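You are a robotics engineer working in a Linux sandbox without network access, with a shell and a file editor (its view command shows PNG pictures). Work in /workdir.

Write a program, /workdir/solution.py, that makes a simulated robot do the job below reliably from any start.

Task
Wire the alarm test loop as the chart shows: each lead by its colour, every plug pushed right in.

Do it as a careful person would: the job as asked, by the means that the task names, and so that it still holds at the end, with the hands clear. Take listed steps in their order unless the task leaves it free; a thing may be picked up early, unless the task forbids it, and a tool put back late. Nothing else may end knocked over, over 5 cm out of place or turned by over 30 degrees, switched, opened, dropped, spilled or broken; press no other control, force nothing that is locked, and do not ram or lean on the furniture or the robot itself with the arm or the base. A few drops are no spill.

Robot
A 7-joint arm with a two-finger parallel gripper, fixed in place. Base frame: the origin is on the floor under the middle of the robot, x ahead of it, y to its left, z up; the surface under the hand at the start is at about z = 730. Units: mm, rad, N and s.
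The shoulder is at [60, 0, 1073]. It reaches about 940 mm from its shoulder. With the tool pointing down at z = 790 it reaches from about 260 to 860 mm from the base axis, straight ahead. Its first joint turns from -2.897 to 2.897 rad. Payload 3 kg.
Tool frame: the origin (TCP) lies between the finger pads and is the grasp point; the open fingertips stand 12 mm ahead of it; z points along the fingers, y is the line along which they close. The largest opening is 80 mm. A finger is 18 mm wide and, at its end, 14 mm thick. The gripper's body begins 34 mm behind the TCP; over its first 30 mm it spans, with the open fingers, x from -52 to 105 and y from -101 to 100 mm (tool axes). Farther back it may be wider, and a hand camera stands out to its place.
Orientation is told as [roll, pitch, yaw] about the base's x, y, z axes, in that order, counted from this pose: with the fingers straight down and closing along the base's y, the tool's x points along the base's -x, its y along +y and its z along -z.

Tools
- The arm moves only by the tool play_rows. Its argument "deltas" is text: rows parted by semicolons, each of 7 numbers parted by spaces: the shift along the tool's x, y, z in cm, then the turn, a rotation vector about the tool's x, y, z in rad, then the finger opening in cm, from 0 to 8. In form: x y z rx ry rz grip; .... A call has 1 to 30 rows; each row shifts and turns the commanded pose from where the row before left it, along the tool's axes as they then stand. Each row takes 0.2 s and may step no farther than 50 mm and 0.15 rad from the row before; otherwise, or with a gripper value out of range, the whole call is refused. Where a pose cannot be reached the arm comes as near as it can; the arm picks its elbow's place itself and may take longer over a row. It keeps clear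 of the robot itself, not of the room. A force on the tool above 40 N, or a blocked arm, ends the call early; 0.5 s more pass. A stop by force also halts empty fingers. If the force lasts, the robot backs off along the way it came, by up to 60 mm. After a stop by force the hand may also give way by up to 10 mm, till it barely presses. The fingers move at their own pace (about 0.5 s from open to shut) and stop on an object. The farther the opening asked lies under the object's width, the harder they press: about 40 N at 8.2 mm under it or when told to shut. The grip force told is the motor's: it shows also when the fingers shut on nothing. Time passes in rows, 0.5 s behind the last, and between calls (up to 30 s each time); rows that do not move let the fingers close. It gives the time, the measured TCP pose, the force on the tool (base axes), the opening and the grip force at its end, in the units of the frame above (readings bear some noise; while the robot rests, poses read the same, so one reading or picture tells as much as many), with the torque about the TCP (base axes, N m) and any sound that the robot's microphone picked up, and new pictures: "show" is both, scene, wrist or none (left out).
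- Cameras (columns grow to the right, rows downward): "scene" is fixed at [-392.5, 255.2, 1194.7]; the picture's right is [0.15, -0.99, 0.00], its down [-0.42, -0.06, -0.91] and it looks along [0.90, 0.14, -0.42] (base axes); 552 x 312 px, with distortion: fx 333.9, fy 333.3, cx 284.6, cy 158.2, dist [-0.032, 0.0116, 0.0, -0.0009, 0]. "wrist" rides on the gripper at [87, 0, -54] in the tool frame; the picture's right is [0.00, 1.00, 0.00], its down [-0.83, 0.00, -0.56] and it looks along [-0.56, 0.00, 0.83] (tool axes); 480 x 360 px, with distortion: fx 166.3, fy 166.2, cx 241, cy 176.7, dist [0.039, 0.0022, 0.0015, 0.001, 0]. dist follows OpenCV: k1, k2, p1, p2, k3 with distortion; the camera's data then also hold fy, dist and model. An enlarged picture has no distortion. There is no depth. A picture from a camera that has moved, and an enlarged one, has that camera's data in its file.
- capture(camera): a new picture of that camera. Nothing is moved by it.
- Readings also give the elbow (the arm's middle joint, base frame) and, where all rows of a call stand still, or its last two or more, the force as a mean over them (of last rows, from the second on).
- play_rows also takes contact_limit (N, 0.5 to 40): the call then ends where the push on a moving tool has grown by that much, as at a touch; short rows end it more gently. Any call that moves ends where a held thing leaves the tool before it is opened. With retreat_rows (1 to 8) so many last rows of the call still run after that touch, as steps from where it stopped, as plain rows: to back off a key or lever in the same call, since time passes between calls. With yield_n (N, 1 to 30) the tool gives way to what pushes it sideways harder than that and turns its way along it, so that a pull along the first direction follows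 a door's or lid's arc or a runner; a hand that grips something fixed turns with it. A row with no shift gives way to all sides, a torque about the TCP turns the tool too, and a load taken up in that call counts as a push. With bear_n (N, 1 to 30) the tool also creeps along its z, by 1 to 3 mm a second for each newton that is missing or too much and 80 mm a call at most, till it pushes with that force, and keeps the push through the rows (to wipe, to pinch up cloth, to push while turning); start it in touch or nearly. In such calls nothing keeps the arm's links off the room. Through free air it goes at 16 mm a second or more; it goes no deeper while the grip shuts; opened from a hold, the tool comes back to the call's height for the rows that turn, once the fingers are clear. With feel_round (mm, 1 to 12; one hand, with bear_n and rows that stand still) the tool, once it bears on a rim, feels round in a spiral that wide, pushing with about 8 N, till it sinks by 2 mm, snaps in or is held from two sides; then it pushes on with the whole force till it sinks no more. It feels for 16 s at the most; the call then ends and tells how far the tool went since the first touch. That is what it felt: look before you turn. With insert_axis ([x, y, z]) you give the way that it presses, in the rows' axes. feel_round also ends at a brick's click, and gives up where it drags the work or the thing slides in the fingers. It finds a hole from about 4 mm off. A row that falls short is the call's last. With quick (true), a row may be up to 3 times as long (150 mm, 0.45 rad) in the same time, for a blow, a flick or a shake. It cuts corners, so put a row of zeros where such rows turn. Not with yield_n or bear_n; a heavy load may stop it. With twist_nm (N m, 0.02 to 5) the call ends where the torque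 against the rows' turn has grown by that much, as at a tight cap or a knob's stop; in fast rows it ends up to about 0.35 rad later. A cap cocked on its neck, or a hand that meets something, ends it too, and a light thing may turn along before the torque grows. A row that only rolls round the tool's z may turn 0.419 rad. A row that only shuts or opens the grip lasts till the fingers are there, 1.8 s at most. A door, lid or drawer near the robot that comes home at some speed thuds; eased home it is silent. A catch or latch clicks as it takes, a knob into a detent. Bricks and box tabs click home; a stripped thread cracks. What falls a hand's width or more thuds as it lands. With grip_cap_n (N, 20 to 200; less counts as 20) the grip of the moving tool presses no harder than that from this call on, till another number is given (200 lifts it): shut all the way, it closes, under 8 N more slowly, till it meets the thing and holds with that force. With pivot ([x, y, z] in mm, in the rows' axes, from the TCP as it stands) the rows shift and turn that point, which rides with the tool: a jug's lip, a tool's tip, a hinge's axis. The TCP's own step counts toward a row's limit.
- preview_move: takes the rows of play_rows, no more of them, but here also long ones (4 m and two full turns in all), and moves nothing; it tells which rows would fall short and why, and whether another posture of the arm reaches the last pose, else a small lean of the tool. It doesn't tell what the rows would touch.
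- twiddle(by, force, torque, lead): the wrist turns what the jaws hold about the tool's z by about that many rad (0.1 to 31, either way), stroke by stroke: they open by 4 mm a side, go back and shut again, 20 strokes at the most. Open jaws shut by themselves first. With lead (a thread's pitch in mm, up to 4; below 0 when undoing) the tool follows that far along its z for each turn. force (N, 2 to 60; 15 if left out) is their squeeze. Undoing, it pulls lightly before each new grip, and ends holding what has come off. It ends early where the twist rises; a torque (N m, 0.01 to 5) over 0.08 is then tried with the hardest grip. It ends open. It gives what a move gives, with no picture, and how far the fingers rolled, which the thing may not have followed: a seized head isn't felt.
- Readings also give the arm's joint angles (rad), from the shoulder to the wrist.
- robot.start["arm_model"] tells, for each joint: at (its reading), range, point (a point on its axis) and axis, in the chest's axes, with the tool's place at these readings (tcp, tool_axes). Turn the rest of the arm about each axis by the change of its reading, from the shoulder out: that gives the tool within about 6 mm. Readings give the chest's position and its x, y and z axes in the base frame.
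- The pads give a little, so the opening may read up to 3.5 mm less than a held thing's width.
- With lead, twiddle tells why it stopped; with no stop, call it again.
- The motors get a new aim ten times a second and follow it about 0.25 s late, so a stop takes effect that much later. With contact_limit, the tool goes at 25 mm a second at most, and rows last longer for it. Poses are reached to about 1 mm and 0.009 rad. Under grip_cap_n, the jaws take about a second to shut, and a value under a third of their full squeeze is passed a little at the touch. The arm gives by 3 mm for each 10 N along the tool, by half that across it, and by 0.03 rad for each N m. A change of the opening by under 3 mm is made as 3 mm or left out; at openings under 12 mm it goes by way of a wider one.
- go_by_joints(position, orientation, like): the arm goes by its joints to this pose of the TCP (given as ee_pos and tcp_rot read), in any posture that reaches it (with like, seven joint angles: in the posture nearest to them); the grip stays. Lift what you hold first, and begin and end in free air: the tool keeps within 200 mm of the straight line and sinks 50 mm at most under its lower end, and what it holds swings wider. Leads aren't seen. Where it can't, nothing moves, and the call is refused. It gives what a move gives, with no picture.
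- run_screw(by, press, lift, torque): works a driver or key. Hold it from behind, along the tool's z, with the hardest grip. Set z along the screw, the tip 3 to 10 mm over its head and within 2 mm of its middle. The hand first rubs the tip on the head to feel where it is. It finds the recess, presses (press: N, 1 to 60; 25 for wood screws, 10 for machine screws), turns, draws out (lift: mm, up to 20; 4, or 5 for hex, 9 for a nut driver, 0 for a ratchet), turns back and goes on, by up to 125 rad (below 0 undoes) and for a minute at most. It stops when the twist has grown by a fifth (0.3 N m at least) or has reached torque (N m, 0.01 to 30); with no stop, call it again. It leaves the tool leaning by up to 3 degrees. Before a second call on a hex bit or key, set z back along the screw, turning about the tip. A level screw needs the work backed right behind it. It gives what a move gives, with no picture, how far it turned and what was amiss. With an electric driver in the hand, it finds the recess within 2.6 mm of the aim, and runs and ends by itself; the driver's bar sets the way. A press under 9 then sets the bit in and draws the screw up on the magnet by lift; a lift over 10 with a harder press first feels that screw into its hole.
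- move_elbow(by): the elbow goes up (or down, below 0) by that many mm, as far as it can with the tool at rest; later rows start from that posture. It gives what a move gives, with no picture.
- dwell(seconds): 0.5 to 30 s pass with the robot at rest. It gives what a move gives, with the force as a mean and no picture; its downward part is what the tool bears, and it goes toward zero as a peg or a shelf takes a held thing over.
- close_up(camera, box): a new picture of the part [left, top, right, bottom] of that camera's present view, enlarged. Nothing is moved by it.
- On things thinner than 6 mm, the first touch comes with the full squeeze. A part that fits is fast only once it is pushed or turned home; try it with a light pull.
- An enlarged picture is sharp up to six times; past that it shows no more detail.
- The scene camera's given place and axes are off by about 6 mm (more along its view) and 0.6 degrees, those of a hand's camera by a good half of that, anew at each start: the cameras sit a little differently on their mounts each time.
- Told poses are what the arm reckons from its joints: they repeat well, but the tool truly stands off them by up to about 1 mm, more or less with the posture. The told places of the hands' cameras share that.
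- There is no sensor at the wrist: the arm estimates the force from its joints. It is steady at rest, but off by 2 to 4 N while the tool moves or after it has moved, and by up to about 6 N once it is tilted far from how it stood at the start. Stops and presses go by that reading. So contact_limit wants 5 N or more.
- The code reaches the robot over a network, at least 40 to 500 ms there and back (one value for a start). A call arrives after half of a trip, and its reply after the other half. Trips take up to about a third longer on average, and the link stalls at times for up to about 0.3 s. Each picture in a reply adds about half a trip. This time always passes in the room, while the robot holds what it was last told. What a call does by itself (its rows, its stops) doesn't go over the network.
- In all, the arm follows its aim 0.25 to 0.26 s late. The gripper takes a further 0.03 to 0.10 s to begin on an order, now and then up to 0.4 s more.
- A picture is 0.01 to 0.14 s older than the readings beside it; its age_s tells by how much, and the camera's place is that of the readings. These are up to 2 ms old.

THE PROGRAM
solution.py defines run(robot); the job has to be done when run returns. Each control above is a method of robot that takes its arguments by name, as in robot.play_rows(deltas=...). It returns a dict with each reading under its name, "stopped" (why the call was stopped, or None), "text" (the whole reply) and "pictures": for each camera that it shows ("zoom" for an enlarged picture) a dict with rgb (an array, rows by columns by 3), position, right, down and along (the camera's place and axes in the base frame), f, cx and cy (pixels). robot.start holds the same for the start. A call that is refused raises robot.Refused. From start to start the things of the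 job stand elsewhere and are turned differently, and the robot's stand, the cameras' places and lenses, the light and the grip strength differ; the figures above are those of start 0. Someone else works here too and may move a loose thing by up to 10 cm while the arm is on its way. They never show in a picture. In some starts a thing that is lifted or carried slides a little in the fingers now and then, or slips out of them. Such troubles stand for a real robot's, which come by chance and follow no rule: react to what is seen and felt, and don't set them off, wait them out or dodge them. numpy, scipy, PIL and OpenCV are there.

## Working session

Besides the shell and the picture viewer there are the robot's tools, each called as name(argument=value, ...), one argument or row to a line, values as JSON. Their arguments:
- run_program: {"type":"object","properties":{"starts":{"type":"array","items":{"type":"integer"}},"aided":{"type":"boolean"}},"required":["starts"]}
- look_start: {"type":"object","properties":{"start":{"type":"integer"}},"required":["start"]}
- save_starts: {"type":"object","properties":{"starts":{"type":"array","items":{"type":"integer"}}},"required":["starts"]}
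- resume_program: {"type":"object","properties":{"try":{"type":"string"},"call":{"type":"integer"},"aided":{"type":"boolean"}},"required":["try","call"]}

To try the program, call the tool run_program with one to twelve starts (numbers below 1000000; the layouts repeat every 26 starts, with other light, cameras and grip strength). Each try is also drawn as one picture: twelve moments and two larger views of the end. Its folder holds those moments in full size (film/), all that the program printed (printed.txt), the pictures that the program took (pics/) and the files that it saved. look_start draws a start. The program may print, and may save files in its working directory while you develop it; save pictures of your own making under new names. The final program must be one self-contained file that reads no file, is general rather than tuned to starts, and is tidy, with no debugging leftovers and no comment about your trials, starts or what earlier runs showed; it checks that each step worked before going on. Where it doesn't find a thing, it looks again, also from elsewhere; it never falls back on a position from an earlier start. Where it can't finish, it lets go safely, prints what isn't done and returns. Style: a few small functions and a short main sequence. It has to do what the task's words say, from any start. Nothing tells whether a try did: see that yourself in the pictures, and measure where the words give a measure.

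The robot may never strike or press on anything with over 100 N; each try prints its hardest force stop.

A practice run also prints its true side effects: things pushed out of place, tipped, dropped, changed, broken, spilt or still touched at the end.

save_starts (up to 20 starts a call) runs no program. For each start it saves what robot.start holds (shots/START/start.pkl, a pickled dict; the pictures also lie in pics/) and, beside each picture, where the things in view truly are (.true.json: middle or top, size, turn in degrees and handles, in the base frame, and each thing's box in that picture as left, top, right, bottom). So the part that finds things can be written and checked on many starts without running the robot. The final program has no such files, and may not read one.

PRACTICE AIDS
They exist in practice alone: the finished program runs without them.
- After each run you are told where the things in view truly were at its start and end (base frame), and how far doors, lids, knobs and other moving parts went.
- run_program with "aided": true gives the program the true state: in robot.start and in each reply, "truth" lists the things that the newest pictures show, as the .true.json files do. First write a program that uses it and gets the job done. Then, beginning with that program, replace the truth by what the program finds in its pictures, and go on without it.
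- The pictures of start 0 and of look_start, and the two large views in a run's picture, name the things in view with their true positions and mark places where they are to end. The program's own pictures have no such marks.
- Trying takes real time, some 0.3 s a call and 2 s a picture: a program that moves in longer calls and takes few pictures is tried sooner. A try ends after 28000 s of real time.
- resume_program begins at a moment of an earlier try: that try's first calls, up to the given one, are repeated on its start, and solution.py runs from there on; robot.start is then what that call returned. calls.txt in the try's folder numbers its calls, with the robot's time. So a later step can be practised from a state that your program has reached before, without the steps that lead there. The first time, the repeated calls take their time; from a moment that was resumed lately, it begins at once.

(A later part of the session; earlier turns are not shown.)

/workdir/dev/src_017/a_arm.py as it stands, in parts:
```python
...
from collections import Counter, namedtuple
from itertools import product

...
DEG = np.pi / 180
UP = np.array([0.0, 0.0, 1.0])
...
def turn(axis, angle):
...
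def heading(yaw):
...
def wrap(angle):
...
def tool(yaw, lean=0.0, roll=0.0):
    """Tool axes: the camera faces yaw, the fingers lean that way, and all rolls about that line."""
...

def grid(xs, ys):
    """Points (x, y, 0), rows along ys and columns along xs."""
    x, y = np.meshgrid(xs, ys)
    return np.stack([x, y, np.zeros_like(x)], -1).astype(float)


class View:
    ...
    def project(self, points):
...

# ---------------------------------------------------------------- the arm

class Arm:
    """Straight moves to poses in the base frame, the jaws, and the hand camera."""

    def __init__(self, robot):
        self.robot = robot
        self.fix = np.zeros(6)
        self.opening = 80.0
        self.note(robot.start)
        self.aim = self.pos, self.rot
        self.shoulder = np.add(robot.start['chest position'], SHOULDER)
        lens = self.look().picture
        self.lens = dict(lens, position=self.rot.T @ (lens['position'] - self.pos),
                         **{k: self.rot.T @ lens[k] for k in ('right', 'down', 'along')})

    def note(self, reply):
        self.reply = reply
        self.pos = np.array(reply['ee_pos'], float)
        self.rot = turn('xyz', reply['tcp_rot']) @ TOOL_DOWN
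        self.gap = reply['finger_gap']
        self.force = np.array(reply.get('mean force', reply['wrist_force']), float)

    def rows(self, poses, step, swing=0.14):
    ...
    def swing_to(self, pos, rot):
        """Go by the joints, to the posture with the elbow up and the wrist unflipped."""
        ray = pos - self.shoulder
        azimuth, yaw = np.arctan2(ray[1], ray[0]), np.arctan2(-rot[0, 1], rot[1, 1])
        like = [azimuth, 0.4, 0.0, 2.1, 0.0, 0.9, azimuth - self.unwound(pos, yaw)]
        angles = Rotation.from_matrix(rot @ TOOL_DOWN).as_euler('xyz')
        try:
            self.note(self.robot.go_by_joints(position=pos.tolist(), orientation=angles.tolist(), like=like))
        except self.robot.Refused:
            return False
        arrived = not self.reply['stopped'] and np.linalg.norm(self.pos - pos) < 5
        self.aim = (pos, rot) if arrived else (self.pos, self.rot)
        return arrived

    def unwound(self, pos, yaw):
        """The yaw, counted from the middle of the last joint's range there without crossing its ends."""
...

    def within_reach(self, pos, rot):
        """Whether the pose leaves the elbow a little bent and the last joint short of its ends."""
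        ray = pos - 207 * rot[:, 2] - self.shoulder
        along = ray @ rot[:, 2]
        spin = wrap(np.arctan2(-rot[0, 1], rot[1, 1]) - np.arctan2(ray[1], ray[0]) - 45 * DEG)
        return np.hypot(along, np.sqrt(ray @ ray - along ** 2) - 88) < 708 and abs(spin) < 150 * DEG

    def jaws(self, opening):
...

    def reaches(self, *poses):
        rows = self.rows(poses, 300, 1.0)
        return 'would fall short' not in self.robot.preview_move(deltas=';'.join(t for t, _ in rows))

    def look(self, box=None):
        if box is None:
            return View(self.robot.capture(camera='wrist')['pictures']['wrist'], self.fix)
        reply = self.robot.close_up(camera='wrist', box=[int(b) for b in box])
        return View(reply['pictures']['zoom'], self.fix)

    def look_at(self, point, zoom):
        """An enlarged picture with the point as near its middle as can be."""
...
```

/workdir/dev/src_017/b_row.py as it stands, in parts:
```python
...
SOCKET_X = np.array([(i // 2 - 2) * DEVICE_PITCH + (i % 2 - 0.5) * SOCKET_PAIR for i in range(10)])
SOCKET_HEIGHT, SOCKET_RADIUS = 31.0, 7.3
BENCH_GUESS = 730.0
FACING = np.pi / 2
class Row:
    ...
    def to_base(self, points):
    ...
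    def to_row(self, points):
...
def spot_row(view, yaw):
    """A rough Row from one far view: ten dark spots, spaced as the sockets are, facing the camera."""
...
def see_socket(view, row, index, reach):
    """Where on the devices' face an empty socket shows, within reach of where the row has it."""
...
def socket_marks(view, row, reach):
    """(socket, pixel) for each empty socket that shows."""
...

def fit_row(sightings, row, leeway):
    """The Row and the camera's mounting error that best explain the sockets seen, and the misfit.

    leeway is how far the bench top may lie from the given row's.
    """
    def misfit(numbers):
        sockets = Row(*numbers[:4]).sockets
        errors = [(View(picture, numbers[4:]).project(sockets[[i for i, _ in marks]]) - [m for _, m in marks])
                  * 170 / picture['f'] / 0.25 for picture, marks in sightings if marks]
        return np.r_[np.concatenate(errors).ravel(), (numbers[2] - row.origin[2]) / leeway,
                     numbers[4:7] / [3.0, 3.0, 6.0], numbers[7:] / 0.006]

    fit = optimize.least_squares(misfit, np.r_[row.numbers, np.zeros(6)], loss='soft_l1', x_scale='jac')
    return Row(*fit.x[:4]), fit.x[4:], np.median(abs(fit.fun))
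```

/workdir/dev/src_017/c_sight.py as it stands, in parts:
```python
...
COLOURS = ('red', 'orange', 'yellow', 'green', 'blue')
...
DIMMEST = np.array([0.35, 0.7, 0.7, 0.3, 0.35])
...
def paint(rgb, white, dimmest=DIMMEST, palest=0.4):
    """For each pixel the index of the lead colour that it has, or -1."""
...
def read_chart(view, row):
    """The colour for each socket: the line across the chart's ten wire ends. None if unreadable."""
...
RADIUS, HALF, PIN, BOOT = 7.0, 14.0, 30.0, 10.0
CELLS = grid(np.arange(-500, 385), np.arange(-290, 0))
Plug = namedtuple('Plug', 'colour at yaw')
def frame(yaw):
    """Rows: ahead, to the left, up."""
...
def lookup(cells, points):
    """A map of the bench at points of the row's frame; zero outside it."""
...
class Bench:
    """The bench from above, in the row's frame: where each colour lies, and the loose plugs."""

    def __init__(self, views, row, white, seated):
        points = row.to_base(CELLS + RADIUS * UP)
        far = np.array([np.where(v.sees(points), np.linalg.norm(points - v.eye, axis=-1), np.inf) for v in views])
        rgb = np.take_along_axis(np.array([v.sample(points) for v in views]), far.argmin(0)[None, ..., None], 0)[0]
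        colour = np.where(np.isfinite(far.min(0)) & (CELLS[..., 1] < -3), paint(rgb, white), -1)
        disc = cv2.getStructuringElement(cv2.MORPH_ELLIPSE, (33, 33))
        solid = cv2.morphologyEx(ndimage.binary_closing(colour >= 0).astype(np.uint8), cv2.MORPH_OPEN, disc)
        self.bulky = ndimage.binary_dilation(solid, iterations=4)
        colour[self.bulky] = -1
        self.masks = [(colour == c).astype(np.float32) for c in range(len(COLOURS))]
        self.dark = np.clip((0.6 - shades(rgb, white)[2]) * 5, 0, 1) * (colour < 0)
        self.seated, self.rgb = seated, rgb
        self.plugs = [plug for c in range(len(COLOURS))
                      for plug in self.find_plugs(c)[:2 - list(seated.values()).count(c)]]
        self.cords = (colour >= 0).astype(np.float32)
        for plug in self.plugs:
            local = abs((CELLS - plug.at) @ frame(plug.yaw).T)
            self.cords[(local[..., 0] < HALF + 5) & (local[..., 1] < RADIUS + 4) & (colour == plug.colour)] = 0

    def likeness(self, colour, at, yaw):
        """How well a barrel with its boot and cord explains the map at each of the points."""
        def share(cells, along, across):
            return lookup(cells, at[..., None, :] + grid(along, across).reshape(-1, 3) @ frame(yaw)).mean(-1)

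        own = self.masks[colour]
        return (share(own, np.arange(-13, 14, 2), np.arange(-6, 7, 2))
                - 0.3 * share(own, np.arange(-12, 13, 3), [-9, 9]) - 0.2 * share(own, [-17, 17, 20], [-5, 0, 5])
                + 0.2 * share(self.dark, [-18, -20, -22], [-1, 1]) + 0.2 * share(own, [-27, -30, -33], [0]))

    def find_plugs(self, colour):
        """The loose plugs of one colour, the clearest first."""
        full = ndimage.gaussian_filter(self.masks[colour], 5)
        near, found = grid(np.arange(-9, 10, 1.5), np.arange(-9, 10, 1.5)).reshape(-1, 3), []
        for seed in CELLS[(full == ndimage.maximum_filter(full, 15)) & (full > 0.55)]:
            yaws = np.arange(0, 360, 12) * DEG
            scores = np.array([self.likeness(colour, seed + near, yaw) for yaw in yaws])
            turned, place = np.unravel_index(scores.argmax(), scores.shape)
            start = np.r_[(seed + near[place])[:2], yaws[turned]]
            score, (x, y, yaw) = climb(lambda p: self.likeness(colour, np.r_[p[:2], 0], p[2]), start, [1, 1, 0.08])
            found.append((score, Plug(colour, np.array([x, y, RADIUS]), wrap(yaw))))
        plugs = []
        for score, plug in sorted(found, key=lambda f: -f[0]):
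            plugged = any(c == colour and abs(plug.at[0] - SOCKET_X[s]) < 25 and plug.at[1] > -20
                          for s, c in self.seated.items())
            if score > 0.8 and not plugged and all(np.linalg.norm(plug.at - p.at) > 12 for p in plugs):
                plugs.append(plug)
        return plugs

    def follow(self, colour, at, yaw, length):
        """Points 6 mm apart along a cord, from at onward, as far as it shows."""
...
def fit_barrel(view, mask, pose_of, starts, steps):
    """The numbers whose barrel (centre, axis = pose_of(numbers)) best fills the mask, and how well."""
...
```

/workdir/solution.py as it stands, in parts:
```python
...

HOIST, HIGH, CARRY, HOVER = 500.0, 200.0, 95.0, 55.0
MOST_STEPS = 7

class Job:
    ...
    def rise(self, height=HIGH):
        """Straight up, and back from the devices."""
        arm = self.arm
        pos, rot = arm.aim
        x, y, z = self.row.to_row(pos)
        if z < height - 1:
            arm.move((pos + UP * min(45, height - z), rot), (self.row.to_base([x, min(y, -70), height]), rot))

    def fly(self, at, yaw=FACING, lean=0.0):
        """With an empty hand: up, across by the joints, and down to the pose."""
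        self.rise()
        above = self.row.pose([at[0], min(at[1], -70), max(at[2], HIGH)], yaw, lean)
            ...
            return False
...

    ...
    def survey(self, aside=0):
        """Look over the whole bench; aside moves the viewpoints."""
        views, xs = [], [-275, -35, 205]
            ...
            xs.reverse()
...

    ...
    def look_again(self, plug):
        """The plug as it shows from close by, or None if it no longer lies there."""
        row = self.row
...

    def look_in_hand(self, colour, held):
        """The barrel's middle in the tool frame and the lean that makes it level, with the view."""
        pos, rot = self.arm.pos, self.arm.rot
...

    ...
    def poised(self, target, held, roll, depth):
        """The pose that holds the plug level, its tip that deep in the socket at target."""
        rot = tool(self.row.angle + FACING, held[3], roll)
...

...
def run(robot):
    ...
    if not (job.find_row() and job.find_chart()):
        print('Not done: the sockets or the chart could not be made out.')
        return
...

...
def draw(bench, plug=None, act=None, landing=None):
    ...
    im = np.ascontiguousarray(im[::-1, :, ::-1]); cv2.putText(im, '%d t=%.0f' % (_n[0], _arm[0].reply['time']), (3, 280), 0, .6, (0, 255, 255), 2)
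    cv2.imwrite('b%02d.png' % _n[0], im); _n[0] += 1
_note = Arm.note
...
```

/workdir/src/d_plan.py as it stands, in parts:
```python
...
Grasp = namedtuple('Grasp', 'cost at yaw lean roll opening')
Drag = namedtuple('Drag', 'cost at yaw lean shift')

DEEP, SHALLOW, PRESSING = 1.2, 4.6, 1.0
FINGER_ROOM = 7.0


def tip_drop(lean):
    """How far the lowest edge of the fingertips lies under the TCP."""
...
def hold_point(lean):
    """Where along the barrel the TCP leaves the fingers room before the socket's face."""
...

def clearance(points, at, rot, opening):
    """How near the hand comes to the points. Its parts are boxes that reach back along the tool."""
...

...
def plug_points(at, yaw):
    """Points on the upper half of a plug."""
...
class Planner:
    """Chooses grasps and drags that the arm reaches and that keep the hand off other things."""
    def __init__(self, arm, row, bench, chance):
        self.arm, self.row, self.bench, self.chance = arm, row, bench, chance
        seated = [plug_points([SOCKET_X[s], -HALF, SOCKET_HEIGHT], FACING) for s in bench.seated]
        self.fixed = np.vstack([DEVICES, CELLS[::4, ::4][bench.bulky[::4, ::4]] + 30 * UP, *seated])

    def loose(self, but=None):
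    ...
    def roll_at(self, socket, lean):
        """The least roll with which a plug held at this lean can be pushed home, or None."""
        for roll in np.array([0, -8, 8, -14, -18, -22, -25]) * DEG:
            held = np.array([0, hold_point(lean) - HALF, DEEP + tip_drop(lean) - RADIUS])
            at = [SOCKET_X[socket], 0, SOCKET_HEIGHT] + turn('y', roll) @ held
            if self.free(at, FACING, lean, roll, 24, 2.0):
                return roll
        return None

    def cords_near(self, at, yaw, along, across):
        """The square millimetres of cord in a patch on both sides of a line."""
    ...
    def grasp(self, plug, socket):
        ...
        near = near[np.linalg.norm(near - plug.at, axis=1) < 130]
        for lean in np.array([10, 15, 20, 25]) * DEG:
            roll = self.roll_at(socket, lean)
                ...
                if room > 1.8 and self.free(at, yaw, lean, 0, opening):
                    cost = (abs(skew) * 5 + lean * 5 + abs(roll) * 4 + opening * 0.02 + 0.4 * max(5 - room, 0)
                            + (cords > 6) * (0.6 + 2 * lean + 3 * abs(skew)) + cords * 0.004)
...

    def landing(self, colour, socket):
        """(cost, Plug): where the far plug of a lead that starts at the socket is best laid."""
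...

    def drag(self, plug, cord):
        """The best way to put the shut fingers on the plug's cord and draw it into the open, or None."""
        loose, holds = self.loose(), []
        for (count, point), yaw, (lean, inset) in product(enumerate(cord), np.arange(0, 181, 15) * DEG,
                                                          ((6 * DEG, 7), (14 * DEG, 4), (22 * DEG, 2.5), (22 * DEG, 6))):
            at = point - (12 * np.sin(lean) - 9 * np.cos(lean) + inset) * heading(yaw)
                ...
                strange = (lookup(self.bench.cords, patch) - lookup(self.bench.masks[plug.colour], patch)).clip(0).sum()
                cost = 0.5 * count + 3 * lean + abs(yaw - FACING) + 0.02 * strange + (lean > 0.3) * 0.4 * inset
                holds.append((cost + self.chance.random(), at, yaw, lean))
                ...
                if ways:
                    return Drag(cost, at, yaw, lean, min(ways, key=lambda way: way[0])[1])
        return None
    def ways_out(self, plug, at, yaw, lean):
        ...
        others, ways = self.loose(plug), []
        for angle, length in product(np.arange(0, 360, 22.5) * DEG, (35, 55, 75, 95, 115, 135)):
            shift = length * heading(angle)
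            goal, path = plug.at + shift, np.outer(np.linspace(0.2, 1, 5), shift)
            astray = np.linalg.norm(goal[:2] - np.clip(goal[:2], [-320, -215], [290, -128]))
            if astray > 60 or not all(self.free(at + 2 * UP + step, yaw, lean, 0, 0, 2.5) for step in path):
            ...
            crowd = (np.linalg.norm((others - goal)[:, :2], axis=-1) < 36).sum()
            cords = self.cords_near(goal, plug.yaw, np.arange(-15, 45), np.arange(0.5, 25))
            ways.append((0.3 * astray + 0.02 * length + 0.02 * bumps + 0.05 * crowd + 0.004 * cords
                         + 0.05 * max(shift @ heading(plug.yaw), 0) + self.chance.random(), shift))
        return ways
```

```bash
cd /workdir && python3 - <<'E'
p='src/a_arm.py'; s=open(p).read()
s=s.replace('''def grid(xs, ys):''','''def yaw_of(rot):
    return np.arctan2(-rot[0, 1], rot[1, 1])


def grid(xs, ys):''')
s=s.replace("azimuth, yaw = np.arctan2(ray[1], ray[0]), np.arctan2(-rot[0, 1], rot[1, 1])","azimuth = np.arctan2(ray[1], ray[0])")
s=s.replace("azimuth - self.unwound(pos, yaw)]","azimuth - self.unwound(pos, yaw_of(rot))]")
s=s.replace("wrap(np.arctan2(-rot[0, 1], rot[1, 1]) - np.arctan2(ray[1], ray[0]) - 45 * DEG)","wrap(yaw_of(rot) - np.arctan2(ray[1], ray[0]) - 45 * DEG)")
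s=s.replace("def within_reach(self, pos, rot):","def within_reach(self, pos, rot, spare=0.0):").replace("- 88) < 708 and","- 88) < 708 - spare and")
a=s.index("    def reaches(self"); b=s.index("    def look(self")
s=s[:a]+s[b:]
s=s.replace('''        self.opening = 80.0
''','''        self.opening, self.snaps = 80.0, 0
''').replace('''        self.gap = reply['finger_gap']
''','''        self.gap = reply['finger_gap']
        self.snaps += 'snap' in str(reply.get('heard'))
''')
s=s.replace('''

# ---------------------------------------------------------------- the arm
''','''
    def around(self, point, reach, factor):
        """The pixels within reach of a point, enlarged."""
        p, corner = self.picture, self.project(point) - reach
        warp = np.c_[np.eye(2), -corner] * factor
        part = copy(self)
        part.rgb = cv2.warpAffine(self.rgb, warp, (2 * reach * factor,) * 2, flags=cv2.INTER_CUBIC)
        part.picture = dict(p, cx=(p['cx'] - corner[0]) * factor, cy=(p['cy'] - corner[1]) * factor,
                            f=p['f'] * factor, fy=p.get('fy', p['f']) * factor)
        return part


# ---------------------------------------------------------------- the arm
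''')
s=s.replace("from itertools import product","from copy import copy\nfrom functools import partial\nfrom itertools import product")
open(p,'w').write(s)

p='src/b_row.py'; s=open(p).read()
s=s.replace('''def fit_row(sightings, row, leeway):
    """The Row and the camera's mounting error that best explain the sockets seen, and the misfit.

    leeway is how far the bench top may lie from the given row's.
    """''','''def fit_row(sightings, row):
    """The Row and the camera's mounting error that best explain the sockets seen, and the misfit."""''')
s=s.replace("(numbers[2] - row.origin[2]) / leeway","(numbers[2] - BENCH_TOP) / 0.03").replace("BENCH_GUESS","BENCH_TOP")
open(p,'w').write(s)

p='src/c_sight.py'; s=open(p).read()
s=s.replace('''    """The bench from above, in the row's frame: where each colour lies, and the loose plugs."""

    def __init__(self, views, row, white, seated):
''','''    """The bench from above, in the row's frame: where each colour lies, and the plugs.

    plugged tells for each socket with a plug in it how far that stands out; plugs are the loose ones.
    """

    def __init__(self, views, row, white, chart):
        gaps = [seat_gap(views, row, socket, colour, white) for socket, colour in enumerate(chart)]
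        self.plugged = {socket: gap for socket, gap in enumerate(gaps) if gap is not None}
''')
s=s.replace('''        self.seated, self.rgb = seated, rgb
        self.plugs = [plug for c in range(len(COLOURS))
                      for plug in self.find_plugs(c)[:2 - list(seated.values()).count(c)]]
''','''        self.rgb = rgb  # debug
        self.plugs = [plug for c in range(len(COLOURS))
                      for plug in self.find_plugs(c, [s for s in self.plugged if chart[s] == c])]
''')
s=s.replace('''    def find_plugs(self, colour):
        """The loose plugs of one colour, the clearest first."""''','''    def find_plugs(self, colour, taken):
        """The loose plugs of the lead that has plugs in the taken sockets."""''')
s=s.replace('''            plugged = any(c == colour and abs(plug.at[0] - SOCKET_X[s]) < 25 and plug.at[1] > -20
                          for s, c in self.seated.items())
''','''            plugged = any(abs(plug.at[0] - SOCKET_X[s]) < 25 and plug.at[1] > -20 - self.plugged[s] for s in taken)
''').replace("        return plugs\n","        return plugs[:2 - len(taken)]\n")
s=s.replace("- 0.3 * share(own, np.arange(-12, 13, 3), [-9, 9]) - 0.2","- 0.5 * share(own, np.arange(-12, 13, 3), [-13, -9, 9, 13]) - 0.2")
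s+='''

def seat_gap(views, row, socket, colour, white):
    """How far a barrel of that colour stands off the socket's face; None if the socket holds none."""
    home = row.sockets[socket] - HALF * row.inward
    view = min(views, key=lambda v: np.linalg.norm(v.eye - home)).around(home - 12 * row.inward, 36, 4)
    mask = paint(view.rgb, white, DIMMEST * 0.4) == colour
    (gap, aside), filled = fit_barrel(view, mask, lambda p: (home + row.axes @ [p[1], -p[0], 0], row.inward),
                                      [np.array([gap, 0.0]) for gap in range(0, 25, 2)], [1, 0.5])
    if filled > 0.3: log('seat', socket, gap, aside, filled)
    return gap if filled > 0.8 and abs(aside) < 3 and -4 < gap < 25 else None
'''
open(p,'w').write(s)

p='src/d_plan.py'; s=open(p).read()
s=s.replace("DEEP, SHALLOW, PRESSING = 1.2, 4.6, 1.0","HOIST, HIGH, CARRY, HOVER = 500.0, 200.0, 95.0, 55.0\nDEEP, SHALLOW, PRESSING = 1.6, 5.0, 1.7")
s=s.replace('''def clearance(''','''def grip_in_socket(socket, gap, lean, roll):
    """Where the TCP is when it holds a plug that stands out of the socket by gap."""
    held = np.array([0, hold_point(lean) - HALF - gap, DEEP + tip_drop(lean) - RADIUS])
    return [SOCKET_X[socket], 0, SOCKET_HEIGHT] + turn('y', roll) @ held


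def laying_path(landing):
    """Where the hand goes to lay a hanging lead from the landing on, and the yaw that it keeps."""
    yaw = landing.yaw + np.pi
    steps = ((10, HOIST), (10, 465), (45, 435), (130, 380), (250, 265))
    return [landing.at * [1, 1, 0] + along * heading(yaw) + height * UP for along, height in steps], yaw


def clearance(''')
s=s.replace('''        seated = [plug_points([SOCKET_X[s], -HALF, SOCKET_HEIGHT], FACING) for s in bench.seated]
''','''        seated = [plug_points([SOCKET_X[s], -HALF - gap, SOCKET_HEIGHT], FACING) for s, gap in bench.plugged.items()]
''')
s=s.replace('''            held = np.array([0, hold_point(lean) - HALF, DEEP + tip_drop(lean) - RADIUS])
            at = [SOCKET_X[socket], 0, SOCKET_HEIGHT] + turn('y', roll) @ held
            if self.free(at, FACING, lean, roll, 24, 2.0):
                return roll
        return None
''','''            if self.free(grip_in_socket(socket, 0, lean, roll), FACING, lean, roll, 24, 2.0):
                return roll
        return None

    def regrasp(self, socket):
        """The way to take hold of the plug that is in a socket, or None."""
        for lean in LEANS:
            roll = self.roll_at(socket, lean)
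            if roll is not None:
                at = grip_in_socket(socket, max(self.bench.plugged[socket], 0), lean, roll)
                return Grasp(0, at, FACING, lean, roll, 24)
        return None
''')
s=s.replace("for lean in np.array([10, 15, 20, 25]) * DEG:","for lean in LEANS:").replace("FINGER_ROOM = 7.0","FINGER_ROOM = 7.0\nLEANS = np.array([10, 15, 20, 25]) * DEG")
s=s.replace("cost = (abs(skew) * 5 + lean * 5","cost = (abs(skew) * 7 + lean * 5")
a=s.index("    def landing(self"); b=s.index("    def drag(self")
s=s[:a]+'''    def landings(self, colour, sockets):
        """(cost, socket, Plug): a lead's first socket, and where its far plug may then be laid."""
        others = [plug_points(p.at, p.yaw)[::3] for p in self.bench.plugs if p.colour != colour]
        others = np.vstack([self.fixed[self.fixed[:, 1] < -45], np.full((1, 3), 999), *others])
        cords = self.bench.cords * (1 - self.bench.masks[colour])
        for (socket, side), y, span in product(zip(sockets, (1, -1)), range(-128, -213, -7), (400, 380, 360, 340)):
            ray = np.array([side * np.sqrt(span ** 2 - (y + 38) ** 2), y + 38, 0])
            landing = Plug(colour, ray + [SOCKET_X[socket], -38, RADIUS], np.arctan2(ray[1], ray[0]))
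            path, yaw = laying_path(landing)
            if -300 < landing.at[0] < 290 and self.arm.within_reach(*self.row.pose(path[0], yaw, LEANS[0]), 12):
                room = np.linalg.norm((others - landing.at - 10 * heading(landing.yaw))[:, :2], axis=1).min()
                under = lookup(cords, landing.at + grid(np.arange(-30, 25, 2), np.arange(-24, 25, 2)) @ frame(yaw)).mean()
                cost = 0.1 * max(70 - room, 0) + 10 * under + 0.01 * (400 - span) + 0.01 * abs(y + 170)
                yield cost + 0.5 * self.chance.random(), socket, landing

'''+s[b:]
s=s.replace('''                    return Drag(cost, at, yaw, lean, min(ways, key=lambda way: way[0])[1])''','''                    more, shift = min(ways, key=lambda way: way[0])
                    return Drag(cost + more, at, yaw, lean, shift)''')
s=s.replace("+ 0.02 * strange +","+ 0.04 * strange +")
s=s.replace("(35, 55, 75, 95, 115, 135)","range(40, 131, 15)").replace("[-320, -215], [290, -128]","[-320, -210], [290, -114]")
s=s.replace('''            cords = self.cords_near(goal, plug.yaw, np.arange(-15, 45), np.arange(0.5, 25))
            ways.append((0.3 * astray + 0.02 * length + 0.02 * bumps + 0.05 * crowd + 0.004 * cords
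                         + 0.05''','''            ways.append((0.3 * astray + 0.04 * length + 0.04 * bumps + 0.05 * crowd
                         + 0.05''')
open(p,'w').write(s)
E
cat > src/e_job.py <<'E'

# ---------------------------------------------------------------- looking and getting about

class Lookout:
    """The arm in the row's frame, and what its camera finds."""

    def __init__(self, robot):
        self.arm = Arm(robot)
        self.row = self.chart = self.white = None

    def here(self):
        return self.row.to_row(self.arm.aim[0])

    def go(self, at, yaw=FACING, lean=0.0, roll=0.0, **options):
        return self.arm.move(self.row.pose(at, yaw, lean, roll), **options)

    def sweep(self, at, yaw, lean, **options):
        """Go straight there, the hand turning the way that its last joint allows."""
        arm, row, start = self.arm, self.row, self.here()
        first = arm.unwound(arm.aim[0], yaw_of(arm.aim[1])) - row.angle
        last = arm.unwound(row.to_base(at), yaw + row.angle) - row.angle
        return arm.move(*[row.pose(start + (at - start) * t, first + (last - first) * t, lean)
                          for t in (1 / 3, 2 / 3, 1)], **options)

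    def rise(self, height=HIGH, **options):
        """Straight up, and back from the devices."""
        (pos, rot), (x, y, z) = self.arm.aim, self.here()
        return z > height - 1 or self.arm.move((pos + UP * min(45, height - z), rot),
                                               (self.row.to_base([x, min(y, -70), height]), rot), **options)

    def fly(self, at, yaw=FACING, lean=0.0, roll=0.0):
        """With an empty hand: up, across by the joints, and down to the pose."""
        self.rise()
        above = self.row.pose([at[0], min(at[1], -70), max(at[2], HIGH)], yaw, lean)
        if not (self.arm.swing_to(*above) or self.arm.move(above)):
            return False
        return at[2] >= HIGH or self.go(at, yaw, lean, roll)

    def find_row(self):
        arm = self.arm
        for x, y, yaw in ((410, 380, 90), (300, 330, 90), (520, 330, 90), (450, 200, 45), (450, 0, 0), (410, -380, -90)):
            pose = np.array([x, y, BENCH_TOP + 270]), tool(yaw * DEG, 10 * DEG)
            if arm.swing_to(*pose) or arm.move(pose):
                self.row = spot_row(arm.look(), yaw * DEG)
                if self.row and self.calibrate():
                    return True
        return False

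    def calibrate(self):
        """Fit the row and the camera's mounting to close views of the sockets."""
        sightings = []
        for at, yaw, lean in (((-190, -80, 125), 135, 0), ((-190, -60, 90), 90, 0), ((-130, -80, 125), 45, 5),
                              ((130, -80, 125), 45, 15), ((150, -60, 100), 90, 25), ((130, -80, 125), 135, 5)):
            if self.go(at, yaw * DEG, lean * DEG) if sightings else self.fly(at, yaw * DEG, lean * DEG):
                view = self.arm.look()
                sightings.append((view.picture, socket_marks(view, self.row, 9)))
        if sum(len(marks) for _, marks in sightings) < 15:
            return False
        self.row, self.arm.fix, misfit = fit_row(sightings, self.row)
        log('row', self.row.numbers, self.arm.fix[:3], misfit)
        return misfit < 2

    def find_chart(self):
        for x, y, z, lean in ((0, -70, 260, 45), (0, -110, 230, 45), (60, -90, 300, 40), (-40, -130, 300, 50)):
            if self.fly((x, y, z), FACING, lean * DEG):
                self.chart = read_chart(self.arm.look([90, 20, 390, 245]), self.row)
                if self.chart:
                    return True
        return False

    def survey(self, aside=0):
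        """Look over the whole bench; aside moves the viewpoints."""
        views, xs = [], [-275, -35, 205]
        for x in xs[::-1] if self.here()[0] > 0 else xs:
            at = (x - aside, -95 - abs(aside) / 2, HIGH)
            self.go(at, lean=-10 * DEG) if views else self.fly(at, lean=-10 * DEG)
            views.append(self.arm.look([90, 0, 390, 225]))
        if self.white is None:
            self.white = np.median(views[1].rgb.reshape(-1, 3), axis=0)
        dump(self, views)
        return Bench(views, self.row, self.white, self.chart)

    def look_again(self, plug):
        """The plug as it shows from close by, or None if it no longer lies there."""
        row, start = self.row, np.r_[plug.at[:2], plug.yaw]
        view = self.arm.look_at(row.to_base(plug.at), 4.5)
        mask = paint(cv2.GaussianBlur(view.rgb, (0, 0), 1), self.white, DIMMEST * 0.1, 0.3) == plug.colour
        (x, y, yaw), filled = fit_barrel(view, mask, lambda p: (row.to_base([*p[:2], RADIUS]), heading(p[2] + row.angle)),
                                         [start], [2, 2, 0.08])
        log('again', np.r_[x, y, yaw] - start, filled)
        if filled < 0.8 or np.hypot(x - start[0], y - start[1]) > 12:
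            return None
        return Plug(plug.colour, np.array([x, y, RADIUS]), yaw)

    def look_in_hand(self, colour, held):
        """The barrel's middle in the tool frame and the lean that makes it level, with the view."""
        pos, rot = self.arm.pos, self.arm.rot
        view = self.arm.look_at(pos + rot @ (held[:3] + [-11, 0, 0]), 4)
        rgb = cv2.GaussianBlur(view.rgb, (0, 0), 1) + 2.0
        grey = np.median((rgb / rgb.mean(-1, keepdims=True)).reshape(-1, 3), axis=0)
        mask = paint(rgb, 150 * grey, DIMMEST * 0.1, 0.3) == colour
        starts = [held + [x, 0, z, lean] for x, z, lean in product((0, -5, 5), (0, -3, 3), (0, -0.15, 0.15))]
        found, filled = fit_barrel(view, mask, lambda p: (pos + rot @ p[:3], rot @ [-np.cos(p[3]), 0, np.sin(p[3])]),
                                   starts, [1.5, 0.5, 1, 0.04])
        log('in hand', found[:3], found[3] / DEG, 'was', held[:3], held[3] / DEG, filled)
        return (found if filled > 0.8 else None), view


# ---------------------------------------------------------------- handling the leads

class Hand(Lookout):
    """The moves that the job is made of. Each tells whether it worked."""

    def __init__(self, robot):
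        super().__init__(robot)
        self.snapped = set()

    def holding(self):
        return self.arm.opening == 0 and 10.5 < self.arm.gap < 14.2

    def approach(self, at, yaw, lean, opening, roll=0.0):
        self.rise()
        self.arm.jaws(opening)
        return self.fly(at + HOVER * UP, yaw, lean, roll)

    def close_on(self, at, yaw, lean, roll=0.0):
        """Come down round a barrel and grip it."""
        opening = self.arm.opening
        if not (self.go(at + 18 * UP, yaw, lean, roll) and self.go(at, yaw, lean, roll, step=4, contact_limit=10)):
            return False
        log('down', self.row.to_row(self.arm.pos) - at, self.arm.force)
        self.arm.jaws(0)
        log('gap', self.arm.gap)
        if not self.holding():
            self.arm.jaws(opening)
        return self.holding()

    def drag(self, drag):
        """Set the shut fingers on a cord and draw it along the bench."""
        return (self.approach(drag.at, drag.yaw, drag.lean, 0) and self.go(drag.at + 12 * UP, drag.yaw, drag.lean)
                and self.go(drag.at, drag.yaw, drag.lean, step=3)
                and self.go(drag.at + drag.shift, drag.yaw, drag.lean, step=10))

    def pick(self, plug, grasp):
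        """Take a plug that lies on the bench; gives the TCP's height over its axis, or None."""
        seen = self.approach(grasp.at, grasp.yaw, grasp.lean, grasp.opening) and self.look_again(plug)
        if seen and self.close_on(grasp.at + seen.at - plug.at,
                                  grasp.yaw + np.clip(wrap(seen.yaw - plug.yaw), -0.06, 0.06), grasp.lean):
            return self.row.to_row(self.arm.pos)[2] - RADIUS
        return None

    def take_seated(self, grasp):
        return (self.approach(grasp.at, FACING, grasp.lean, grasp.opening, grasp.roll)
                and self.close_on(grasp.at, FACING, grasp.lean, grasp.roll))

    def hoist(self):
        """Lift the held lead until it hangs clear of all others."""
        x, y, _ = self.here()
        top = np.array([np.clip(x, -220, 100), np.clip(y, -190, -120), HOIST])
        yaw = yaw_of(self.arm.aim[1]) - self.row.angle
        return self.rise(CARRY, step=18) and self.sweep(top, np.clip(self.arm.unwound(self.arm.pos, yaw), 0, np.pi),
                                                        LEANS[0], step=5, contact_limit=12)

    def lay(self, landing):
        """Lay the hanging lead on top of the others, its far plug at the landing."""
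        path, yaw = laying_path(landing)
        return (self.sweep(path[0], yaw, LEANS[0], step=20)
                and self.arm.move(*[self.row.pose(at, yaw, LEANS[0]) for at in path], step=14))

    def poised(self, target, held, roll, depth):
        """The pose that holds the plug level, its tip that deep in the socket at target."""
        rot = tool(self.row.angle + FACING, held[3], roll)
        return target + (depth - HALF - PIN) * self.row.inward - rot @ held[:3], rot

    def carry(self, socket, held, roll):
        """Bring the held plug before the socket."""
        before = self.poised(self.row.sockets[socket], held, roll, -40)
        return (self.rise(CARRY, step=18)
                and self.sweep(np.r_[self.row.to_row(before[0])[:2], CARRY], FACING, held[3], step=18)
                and self.arm.move(before, step=18) and self.holding())

    def insert(self, planner, socket, held, roll):
        """Line the held plug up with the socket, push it home and let go."""
        arm, row = self.arm, self.row
        for _ in range(3):
            held, view = self.look_in_hand(self.chart[socket], held)
            if held is None or not (self.holding() and 0 < held[3] < 35 * DEG):
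                return False
            seen = see_socket(view, row, socket, 4)
            target = row.sockets[socket] if seen is None else seen
            log('socket', None if seen is None else seen - row.sockets[socket])
            deepest = [depth for depth in np.arange(18, PIN + 1) if planner.free(
                row.to_row(self.poised(target, held, roll, depth)[0]), FACING, held[3], roll, 14, 1.0)]
            if not deepest:
                log('no room')
                return False
            snaps = arm.snaps
            if self.enter(target, held, roll, min(deepest[-1], PIN - 6)):
                if deepest[-1] == PIN:
                    self.push_home(-row.to_row(arm.pos + arm.rot @ held[:3])[1] - HALF)
                self.let_go(socket, snaps)
                return True
            if not arm.move((arm.pos - 25 * row.inward, arm.aim[1]), self.poised(target, held, roll, -40), step=10):
                return False
        return False

    def enter(self, target, held, roll, goal):
        """Bring the pin that deep into the hole; feel for it if it meets the rim."""
        arm, inward = self.arm, self.row.inward

        def depth():
            return (arm.pos + arm.rot @ held[:3] - target) @ inward + HALF + PIN

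        if not arm.move(self.poised(target, held, roll, -7), step=12):
            return False
        arm.move(self.poised(target, held, roll, 9), step=1.5, contact_limit=8)
        log('entered', depth(), arm.force)
        if depth() < 6.5 and arm.move(self.poised(target, held, roll, min(depth(), 0) - 1), step=3):
            arm.move(arm.aim, arm.aim, bear_n=10, feel_round=5, insert_axis=(arm.aim[1].T @ inward).tolist())
            arm.aim = arm.pos, arm.rot
            log('felt', depth(), arm.force, arm.reply['stopped'], arm.reply.get('heard'))
        if 4 < depth() < goal:
            arm.move((arm.aim[0] + (goal - depth()) * inward, arm.aim[1]), step=2.5, contact_limit=12)
            log('deep', depth(), arm.force)
        return depth() > goal - 5 and self.holding()

    def push_home(self, gap):
        """Push the held plug, which stands out by gap, until it has snapped in and bears firmly."""
        arm, inward, snaps = self.arm, self.row.inward, self.arm.snaps
        start, rot = arm.aim
        start = start + ((arm.pos - start) @ inward) * inward
        for beyond in (4, 6, 8, 10, 12, 14):
            moved = arm.move((start + (gap + beyond) * inward, rot), step=2)
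            log('push', beyond, gap - (arm.pos - start) @ inward, arm.force, arm.reply.get('heard'), arm.reply['stopped'])
            if not moved or -arm.force @ inward > (15 if arm.snaps > snaps else 26):
                break

    def let_go(self, socket, snaps):
        """Take the load off a plug in its socket and open; note whether it was heard to snap in."""
        arm = self.arm
        if arm.snaps > snaps:
            self.snapped.add(socket)
        arm.move((arm.pos, arm.aim[1]))
        arm.jaws(24)

    def put_down(self, at, yaw):
        """Lay what the hand may still hold on the bench, and open."""
        log('failed', self.arm.reply['stopped'])
        if self.arm.opening == 0 and self.arm.gap > 2:
            self.rise(CARRY, step=18)
            self.sweep(np.r_[at[:2], CARRY], yaw, LEANS[0], step=18)
            self.go(np.r_[at[:2], 24], yaw, LEANS[0], step=5, contact_limit=8)
        self.arm.jaws(30)

    def plug_in(self, planner, socket, grasp, height, landing):
        """Take the held plug to its socket; with a landing, lay the lead out anew on the way."""
        held = np.r_[tool(0, grasp.lean).T @ [-hold_point(grasp.lean), 0, -height], grasp.lean]
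        rest = np.r_[grasp.at[0], min(grasp.at[1], -90)], grasp.yaw
        if landing is None or self.hoist():
            if landing:
                rest = np.r_[SOCKET_X[socket], -120], landing.yaw + np.pi
            if ((landing is None or self.lay(landing)) and self.carry(socket, held, grasp.roll)
                    and self.insert(planner, socket, held, grasp.roll)):
                return True
        self.put_down(*rest)
        return False

    def wire(self, planner, plug, grasp, socket, landing=None):
        height = self.pick(plug, grasp)
        return height is not None and self.plug_in(planner, socket, grasp, height, landing)

    def begin_anew(self, planner, grasp, socket, landing):
        """Pull out a lead's first plug, so that its second can be laid in a better place."""
        if not self.take_seated(grasp):
            return False
        self.snapped.discard(socket)
        if not self.go(grasp.at - [0, PIN + 25, 0], FACING, grasp.lean, grasp.roll, step=3):
            self.arm.jaws(grasp.opening)
            return False
        log('pulled', self.arm.gap, self.arm.reply.get('heard'))
        return self.plug_in(planner, socket, grasp, DEEP + tip_drop(grasp.lean) - RADIUS, landing)

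    def press_in(self, grasp, socket, gap):
        """Take hold of a plug that is not right in, and push it home."""
        if not self.take_seated(grasp):
            return False
        snaps = self.arm.snaps
        self.push_home(max(gap, 0))
        self.let_go(socket, snaps)
        return True


# ---------------------------------------------------------------- the job

MOST_STEPS = 26
HOME_WITHIN = 2.0


class Job(Hand):
    """Chooses the next move from what a survey shows."""

    def __init__(self, robot):
        super().__init__(robot)
        self.chance = np.random.default_rng(0)
        self.misses, self.presses = Counter(), Counter()

    def undone(self, bench):
        """The sockets whose plug is not both seen to be right in and heard or felt to be."""
        return [s for s in range(len(self.chart))
                if bench.plugged.get(s, PIN) > HOME_WITHIN or not (s in self.snapped or self.presses[s])]

    def first_moves(self, planner, colour, sockets):
        """(cost, move) for a loose lead. Those near the devices come first: wired leads would cover them."""
        plugs = [p for p in planner.bench.plugs if p.colour == colour]
        landings = list(planner.landings(colour, sockets))
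        if not (plugs and landings):
            return
        cost, socket, landing = min(landings, key=lambda option: option[0])
        cost = 0.4 * cost - np.mean([p.at[1] for p in plugs]) / 12
        grasps = [planner.grasp(plug, socket) for plug in plugs]
        for plug, grasp in zip(plugs, grasps):
            if grasp:
                yield cost + grasp.cost, partial(self.wire, planner, plug, grasp, socket, landing)
            drag = (self.misses[colour] > 1 or not any(grasps)) and planner.drag(plug)
            if drag:
                yield cost + 4 + 0.3 * drag.cost, partial(self.drag, drag)

    def second_moves(self, planner, colour, sockets):
        """(cost, move) for a lead with one plug in; it is finished before another is begun."""
        taken, free = sorted(sockets, key=lambda s: s not in planner.bench.plugged)
        for plug in planner.bench.plugs:
            grasp = plug.colour == colour and planner.grasp(plug, free)
            if grasp:
                yield grasp.cost - 40 + 4 * self.misses[colour], partial(self.wire, planner, plug, grasp, free)
        landings = [option for option in planner.landings(colour, sockets) if option[1] == taken]
        grasp = planner.regrasp(taken)
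        if grasp and landings:
            yield -31, partial(self.begin_anew, planner, grasp, taken, min(landings, key=lambda option: option[0])[2])

    def step(self, bench):
        """Make the most promising move; False if the survey offers none."""
        planner, options = Planner(self.arm, self.row, bench, self.chance), []
        for socket in self.undone(bench):
            grasp = socket in bench.plugged and self.presses[socket] < 3 and planner.regrasp(socket)
            if grasp:
                self.presses[socket] += 1
                draw(bench, partial(self.press_in, grasp, socket, bench.plugged[socket]))
                self.press_in(grasp, socket, bench.plugged[socket])
                return True
        for colour in range(len(COLOURS)):
            sockets = [s for s, c in enumerate(self.chart) if c == colour]
            count = sum(s in bench.plugged for s in sockets)
            if count < 2:
                moves = (self.second_moves if count else self.first_moves)(planner, colour, sockets)
                options += [(cost + 3 * self.misses[colour] * self.chance.random(), colour, move) for cost, move in moves]
        if not options:
            return False
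        _, colour, move = min(options, key=lambda option: option[0])
        draw(bench, move)
        self.misses[colour] = 0 if move() else self.misses[colour] + 1
        return True


def run(robot):
    job = Job(robot)
    if not (job.find_row() and job.find_chart()):
        print('Not done: the sockets or the chart could not be made out.')
        return
    bench = job.survey()
    for count in range(MOST_STEPS):
        if not job.undone(bench):
            break
        bench = job.survey(0 if job.step(bench) else (40, -30, 20, -50)[count % 4])
    draw(bench)
    for socket in job.undone(bench):
        print('Not done: the %s plug for socket %d from the left is not right in.' % (COLOURS[job.chart[socket]], socket + 1))
E
python3 - <<'E'
p='/workdir/src/d_plan.py'; s=open(p).read()
s=s.replace("def drag(self, plug, cord):","def drag(self, plug):").replace('''        loose, holds = self.loose(), []
''','''        loose, holds = self.loose(), []
        cord = self.bench.follow(plug.colour, plug.at - (HALF + BOOT) * heading(plug.yaw), plug.yaw + np.pi, 150)
''')
open(p,'w').write(s)
E
cat > src/z_debug.py <<'E'


# debugging aids
import os, pickle
_n = [0]; _arm = []; _f = open('log.txt', 'w')
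_init = Arm.__init__
def _i(self, robot): _arm.append(self); _init(self, robot)
Arm.__init__ = _i
def log(*a):
    f = lambda v: ('%.2f' % v if isinstance(v, float) else '[' + ' '.join('%.1f' % u for u in v) + ']' if isinstance(v, np.ndarray) else str(v))
    print('%.0f' % _arm[0].reply['time'], *map(f, a), file=_f, flush=True)
def dump(job, views):
    pics = [dict(v.picture, rgb=cv2.imencode('.png', v.rgb)[1]) for v in views]
    pickle.dump(dict(pics=pics, row=job.row.numbers, fix=job.arm.fix, white=job.white, chart=job.chart), open('s%02d.pkl' % _n[0], 'wb'))
def draw(bench, move=None):
    im = bench.rgb.copy(); P = lambda q: tuple(int(round(u)) for u in q[:2] - CELLS[0, 0, :2])
    for p in bench.plugs: cv2.line(im, P(p.at), P(p.at + 44 * heading(p.yaw)), (255, 0, 255), 1)
    name = move.func.__name__.upper() if move else 'END'; words = []
    for a in move.args if move else ():
        if isinstance(a, Plug):
            words += [COLOURS[a.colour], a.at[:2], a.yaw / DEG]
            if not any(a is p for p in bench.plugs): cv2.line(im, P(a.at), P(a.at + 44 * heading(a.yaw)), (0, 255, 255), 1); cv2.circle(im, P(a.at), 8, (0, 255, 255), 1)
        elif isinstance(a, (Grasp, Drag)):
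            o = getattr(a, 'opening', 0) / 2
            for s in (-1, 1):
                q = a.at + np.array([[-7, s * o, 0], [11, s * o, 0], [11, s * (o + 15), 0], [-7, s * (o + 15), 0]]) @ frame(a.yaw)
                cv2.polylines(im, [np.array([P(u) for u in q])], True, (255, 255, 255), 1)
            if isinstance(a, Drag): cv2.arrowedLine(im, P(a.at), P(a.at + a.shift), (255, 255, 255), 1); words += [a.at, np.array(a[2:4]) / DEG, a.shift]
            else: words += ['c%.1f z%.0f' % (a.cost, a.at[2]), np.array(a[2:5]) / DEG, a.opening]
        elif not isinstance(a, Planner): words.append(a)
    log('#%d' % _n[0], name, *words)
    if not move: log('gaps', np.array([bench.plugged.get(s, 99) for s in range(10)]))
    im = np.ascontiguousarray(im[::-1, :, ::-1]); cv2.putText(im, '%d %s t=%.0f' % (_n[0], name, _arm[0].reply['time']), (3, 284), 0, .6, (0, 255, 255), 2)
    cv2.imwrite('b%02d.png' % _n[0], im); _n[0] += 1
_note = Arm.note
def _nt(self, reply):
    _note(self, reply)
    odd = {k: v for k, v in reply.items() if k.startswith('out of') or (k == 'stopped' and v) or (k == 'heard' and v != 'snap')}
    if odd: log('!!!', str(odd).replace('the force on the tool passed its limit', 'F').replace('the commanded pose is now the measured one', '').replace('(the readings are from after the stop)', '')[:200], self.pos, self.force)
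Arm.note = _nt
E
cat > dev/sum.py <<'E'
import sys,glob,re
for d in sorted(glob.glob(f'/workdir/runs/{sys.argv[1]}'+('' if 'start' in sys.argv[1] else '_start*')),key=lambda d:int(d.split('start')[-1])):
    L=((open(d+'/log.txt').read() if glob.glob(d+'/log.txt') else '')+open(d+'/printed.txt').read()).split('\n')
    c=lambda w:sum(w in l for l in L)
    print(d.split('/')[-1],' '.join(f'{w.lower()} {c(w)}' for w in ('WIRE','DRAG','BEGIN','PRESS','failed','felt','!!!') if c(w)),'|',[l for l in L if l][-1][:110])
    if len(sys.argv)>2:
        for l in L:
            if re.search(sys.argv[2],l): print('   ',l[:200])
E
sh dev/build.sh && python3 -m pyflakes solution.py 2>/dev/null | head; python3 -c "import ast;ast.parse(open('solution.py').read())"
```

```text
(no output)
```

run_program(
  starts=[3,4],
)

```text
start 3: the program ran to its end; ended at 855 s after 446 calls; force stops 0; side effects: yellow lead a on the floor; yellow lead b on the floor; picture: runs/019_start3/film.png
truly, at the start (base frame, mm): red lead middle [359.0, 435.0, 733.0]; red plug middle [125.0, 469.0, 737.0], turned 82.0 degrees; red plug middle [592.0, 399.0, 737.0], turned 81.0 degrees; yellow lead middle [391.0, 340.0, 733.0]; yellow plug middle [160.0, 382.0, 737.0], turned 85.0 degrees; yellow plug middle [621.0, 296.0, 737.0], turned 82.0 degrees; green lead middle [518.0, 350.0, 733.0]; green plug middle [283.0, 378.0, 737.0], turned 83.0 degrees; green plug middle [752.0, 324.0, 737.0], turned 85.0 degrees; blue lead middle [406.0, 368.0, 735.0]; blue plug middle [179.0, 339.0, 737.0], turned 85.0 degrees; blue plug middle [597.0, 490.0, 737.0], turned 137.0 degrees; orange lead middle [444.0, 469.0, 733.0]; orange plug middle [210.0, 505.0, 737.0], turned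 82.0 degrees; orange plug middle [677.0, 436.0, 737.0], turned 82.0 degrees
truly, at the end (base frame, mm): red lead middle [326.0, 426.0, 741.0]; red plug middle [489.0, 516.0, 761.0], turned 0.0 degrees; red plug middle [165.0, 516.0, 761.0], turned -180.0 degrees; green lead middle [466.0, 396.0, 743.0]; green plug middle [356.0, 516.0, 761.0], turned 0.0 degrees; green plug middle [564.0, 516.0, 761.0], turned -180.0 degrees; blue lead middle [659.0, 392.0, 743.0]; blue plug middle [697.0, 516.0, 761.0], turned 0.0 degrees; blue plug middle [622.0, 516.0, 761.0], turned -180.0 degrees; orange lead middle [595.0, 426.0, 744.0]; orange plug middle [431.0, 516.0, 761.0], turned -180.0 degrees; orange plug middle [755.0, 516.0, 761.0], turned 0.0 degrees; yellow dust cap middle [35.0, 370.0, 744.0], turned 0.0 degrees; alarm cover middle [-15.0, 540.0, 752.0], turned 0.0 degrees; grey chamber lid middle [-45.0, 390.0, 736.0], turned 0.0 degrees; teal test button middle [-65.0, 315.0, 736.0], turned 0.0 degrees
Not done: the yellow plug for socket 2 from the left is not right in.
Not done: the yellow plug for socket 3 from the left is not right in.

start 4: the program ran to its end; ended at 642 s after 341 calls; force stops 0; side effects: none; picture: runs/019_start4/film.png
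truly, at the start (base frame, mm): red lead middle [409.0, 401.0, 733.0]; red plug middle [173.0, 389.0, 737.0], turned 93.0 degrees; red plug middle [645.0, 411.0, 737.0], turned 93.0 degrees; yellow lead middle [551.0, 290.0, 733.0]; yellow plug middle [315.0, 299.0, 737.0], turned 87.0 degrees; yellow plug middle [787.0, 284.0, 737.0], turned 88.0 degrees; green lead middle [526.0, 362.0, 733.0]; green plug middle [290.0, 358.0, 737.0], turned 91.0 degrees; green plug middle [762.0, 368.0, 737.0], turned 91.0 degrees; blue lead middle [448.0, 301.0, 733.0]; blue plug middle [213.0, 278.0, 737.0], turned 96.0 degrees; blue plug middle [683.0, 326.0, 737.0], turned 96.0 degrees; orange lead middle [443.0, 474.0, 733.0]; orange plug middle [207.0, 469.0, 737.0], turned 91.0 degrees; orange plug middle [679.0, 481.0, 737.0], turned 91.0 degrees
truly, at the end (base frame, mm): red lead middle [325.0, 425.0, 741.0]; red plug middle [489.0, 516.0, 761.0], turned 0.0 degrees; red plug middle [165.0, 516.0, 761.0], turned -180.0 degrees; yellow lead middle [277.0, 393.0, 742.0]; yellow plug middle [298.0, 516.0, 761.0], turned 0.0 degrees; yellow plug middle [223.0, 516.0, 761.0], turned 180.0 degrees; green lead middle [457.0, 397.0, 743.0]; green plug middle [356.0, 516.0, 761.0], turned 0.0 degrees; green plug middle [564.0, 516.0, 761.0], turned -180.0 degrees; blue lead middle [672.0, 390.0, 742.0]; blue plug middle [697.0, 516.0, 761.0], turned 0.0 degrees; blue plug middle [622.0, 516.0, 761.0], turned -180.0 degrees; orange lead middle [595.0, 424.0, 744.0]; orange plug middle [755.0, 516.0, 761.0], turned 0.0 degrees; orange plug middle [431.0, 516.0, 761.0], turned -180.0 degrees; yellow dust cap middle [35.0, 370.0, 744.0], turned 0.0 degrees
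```

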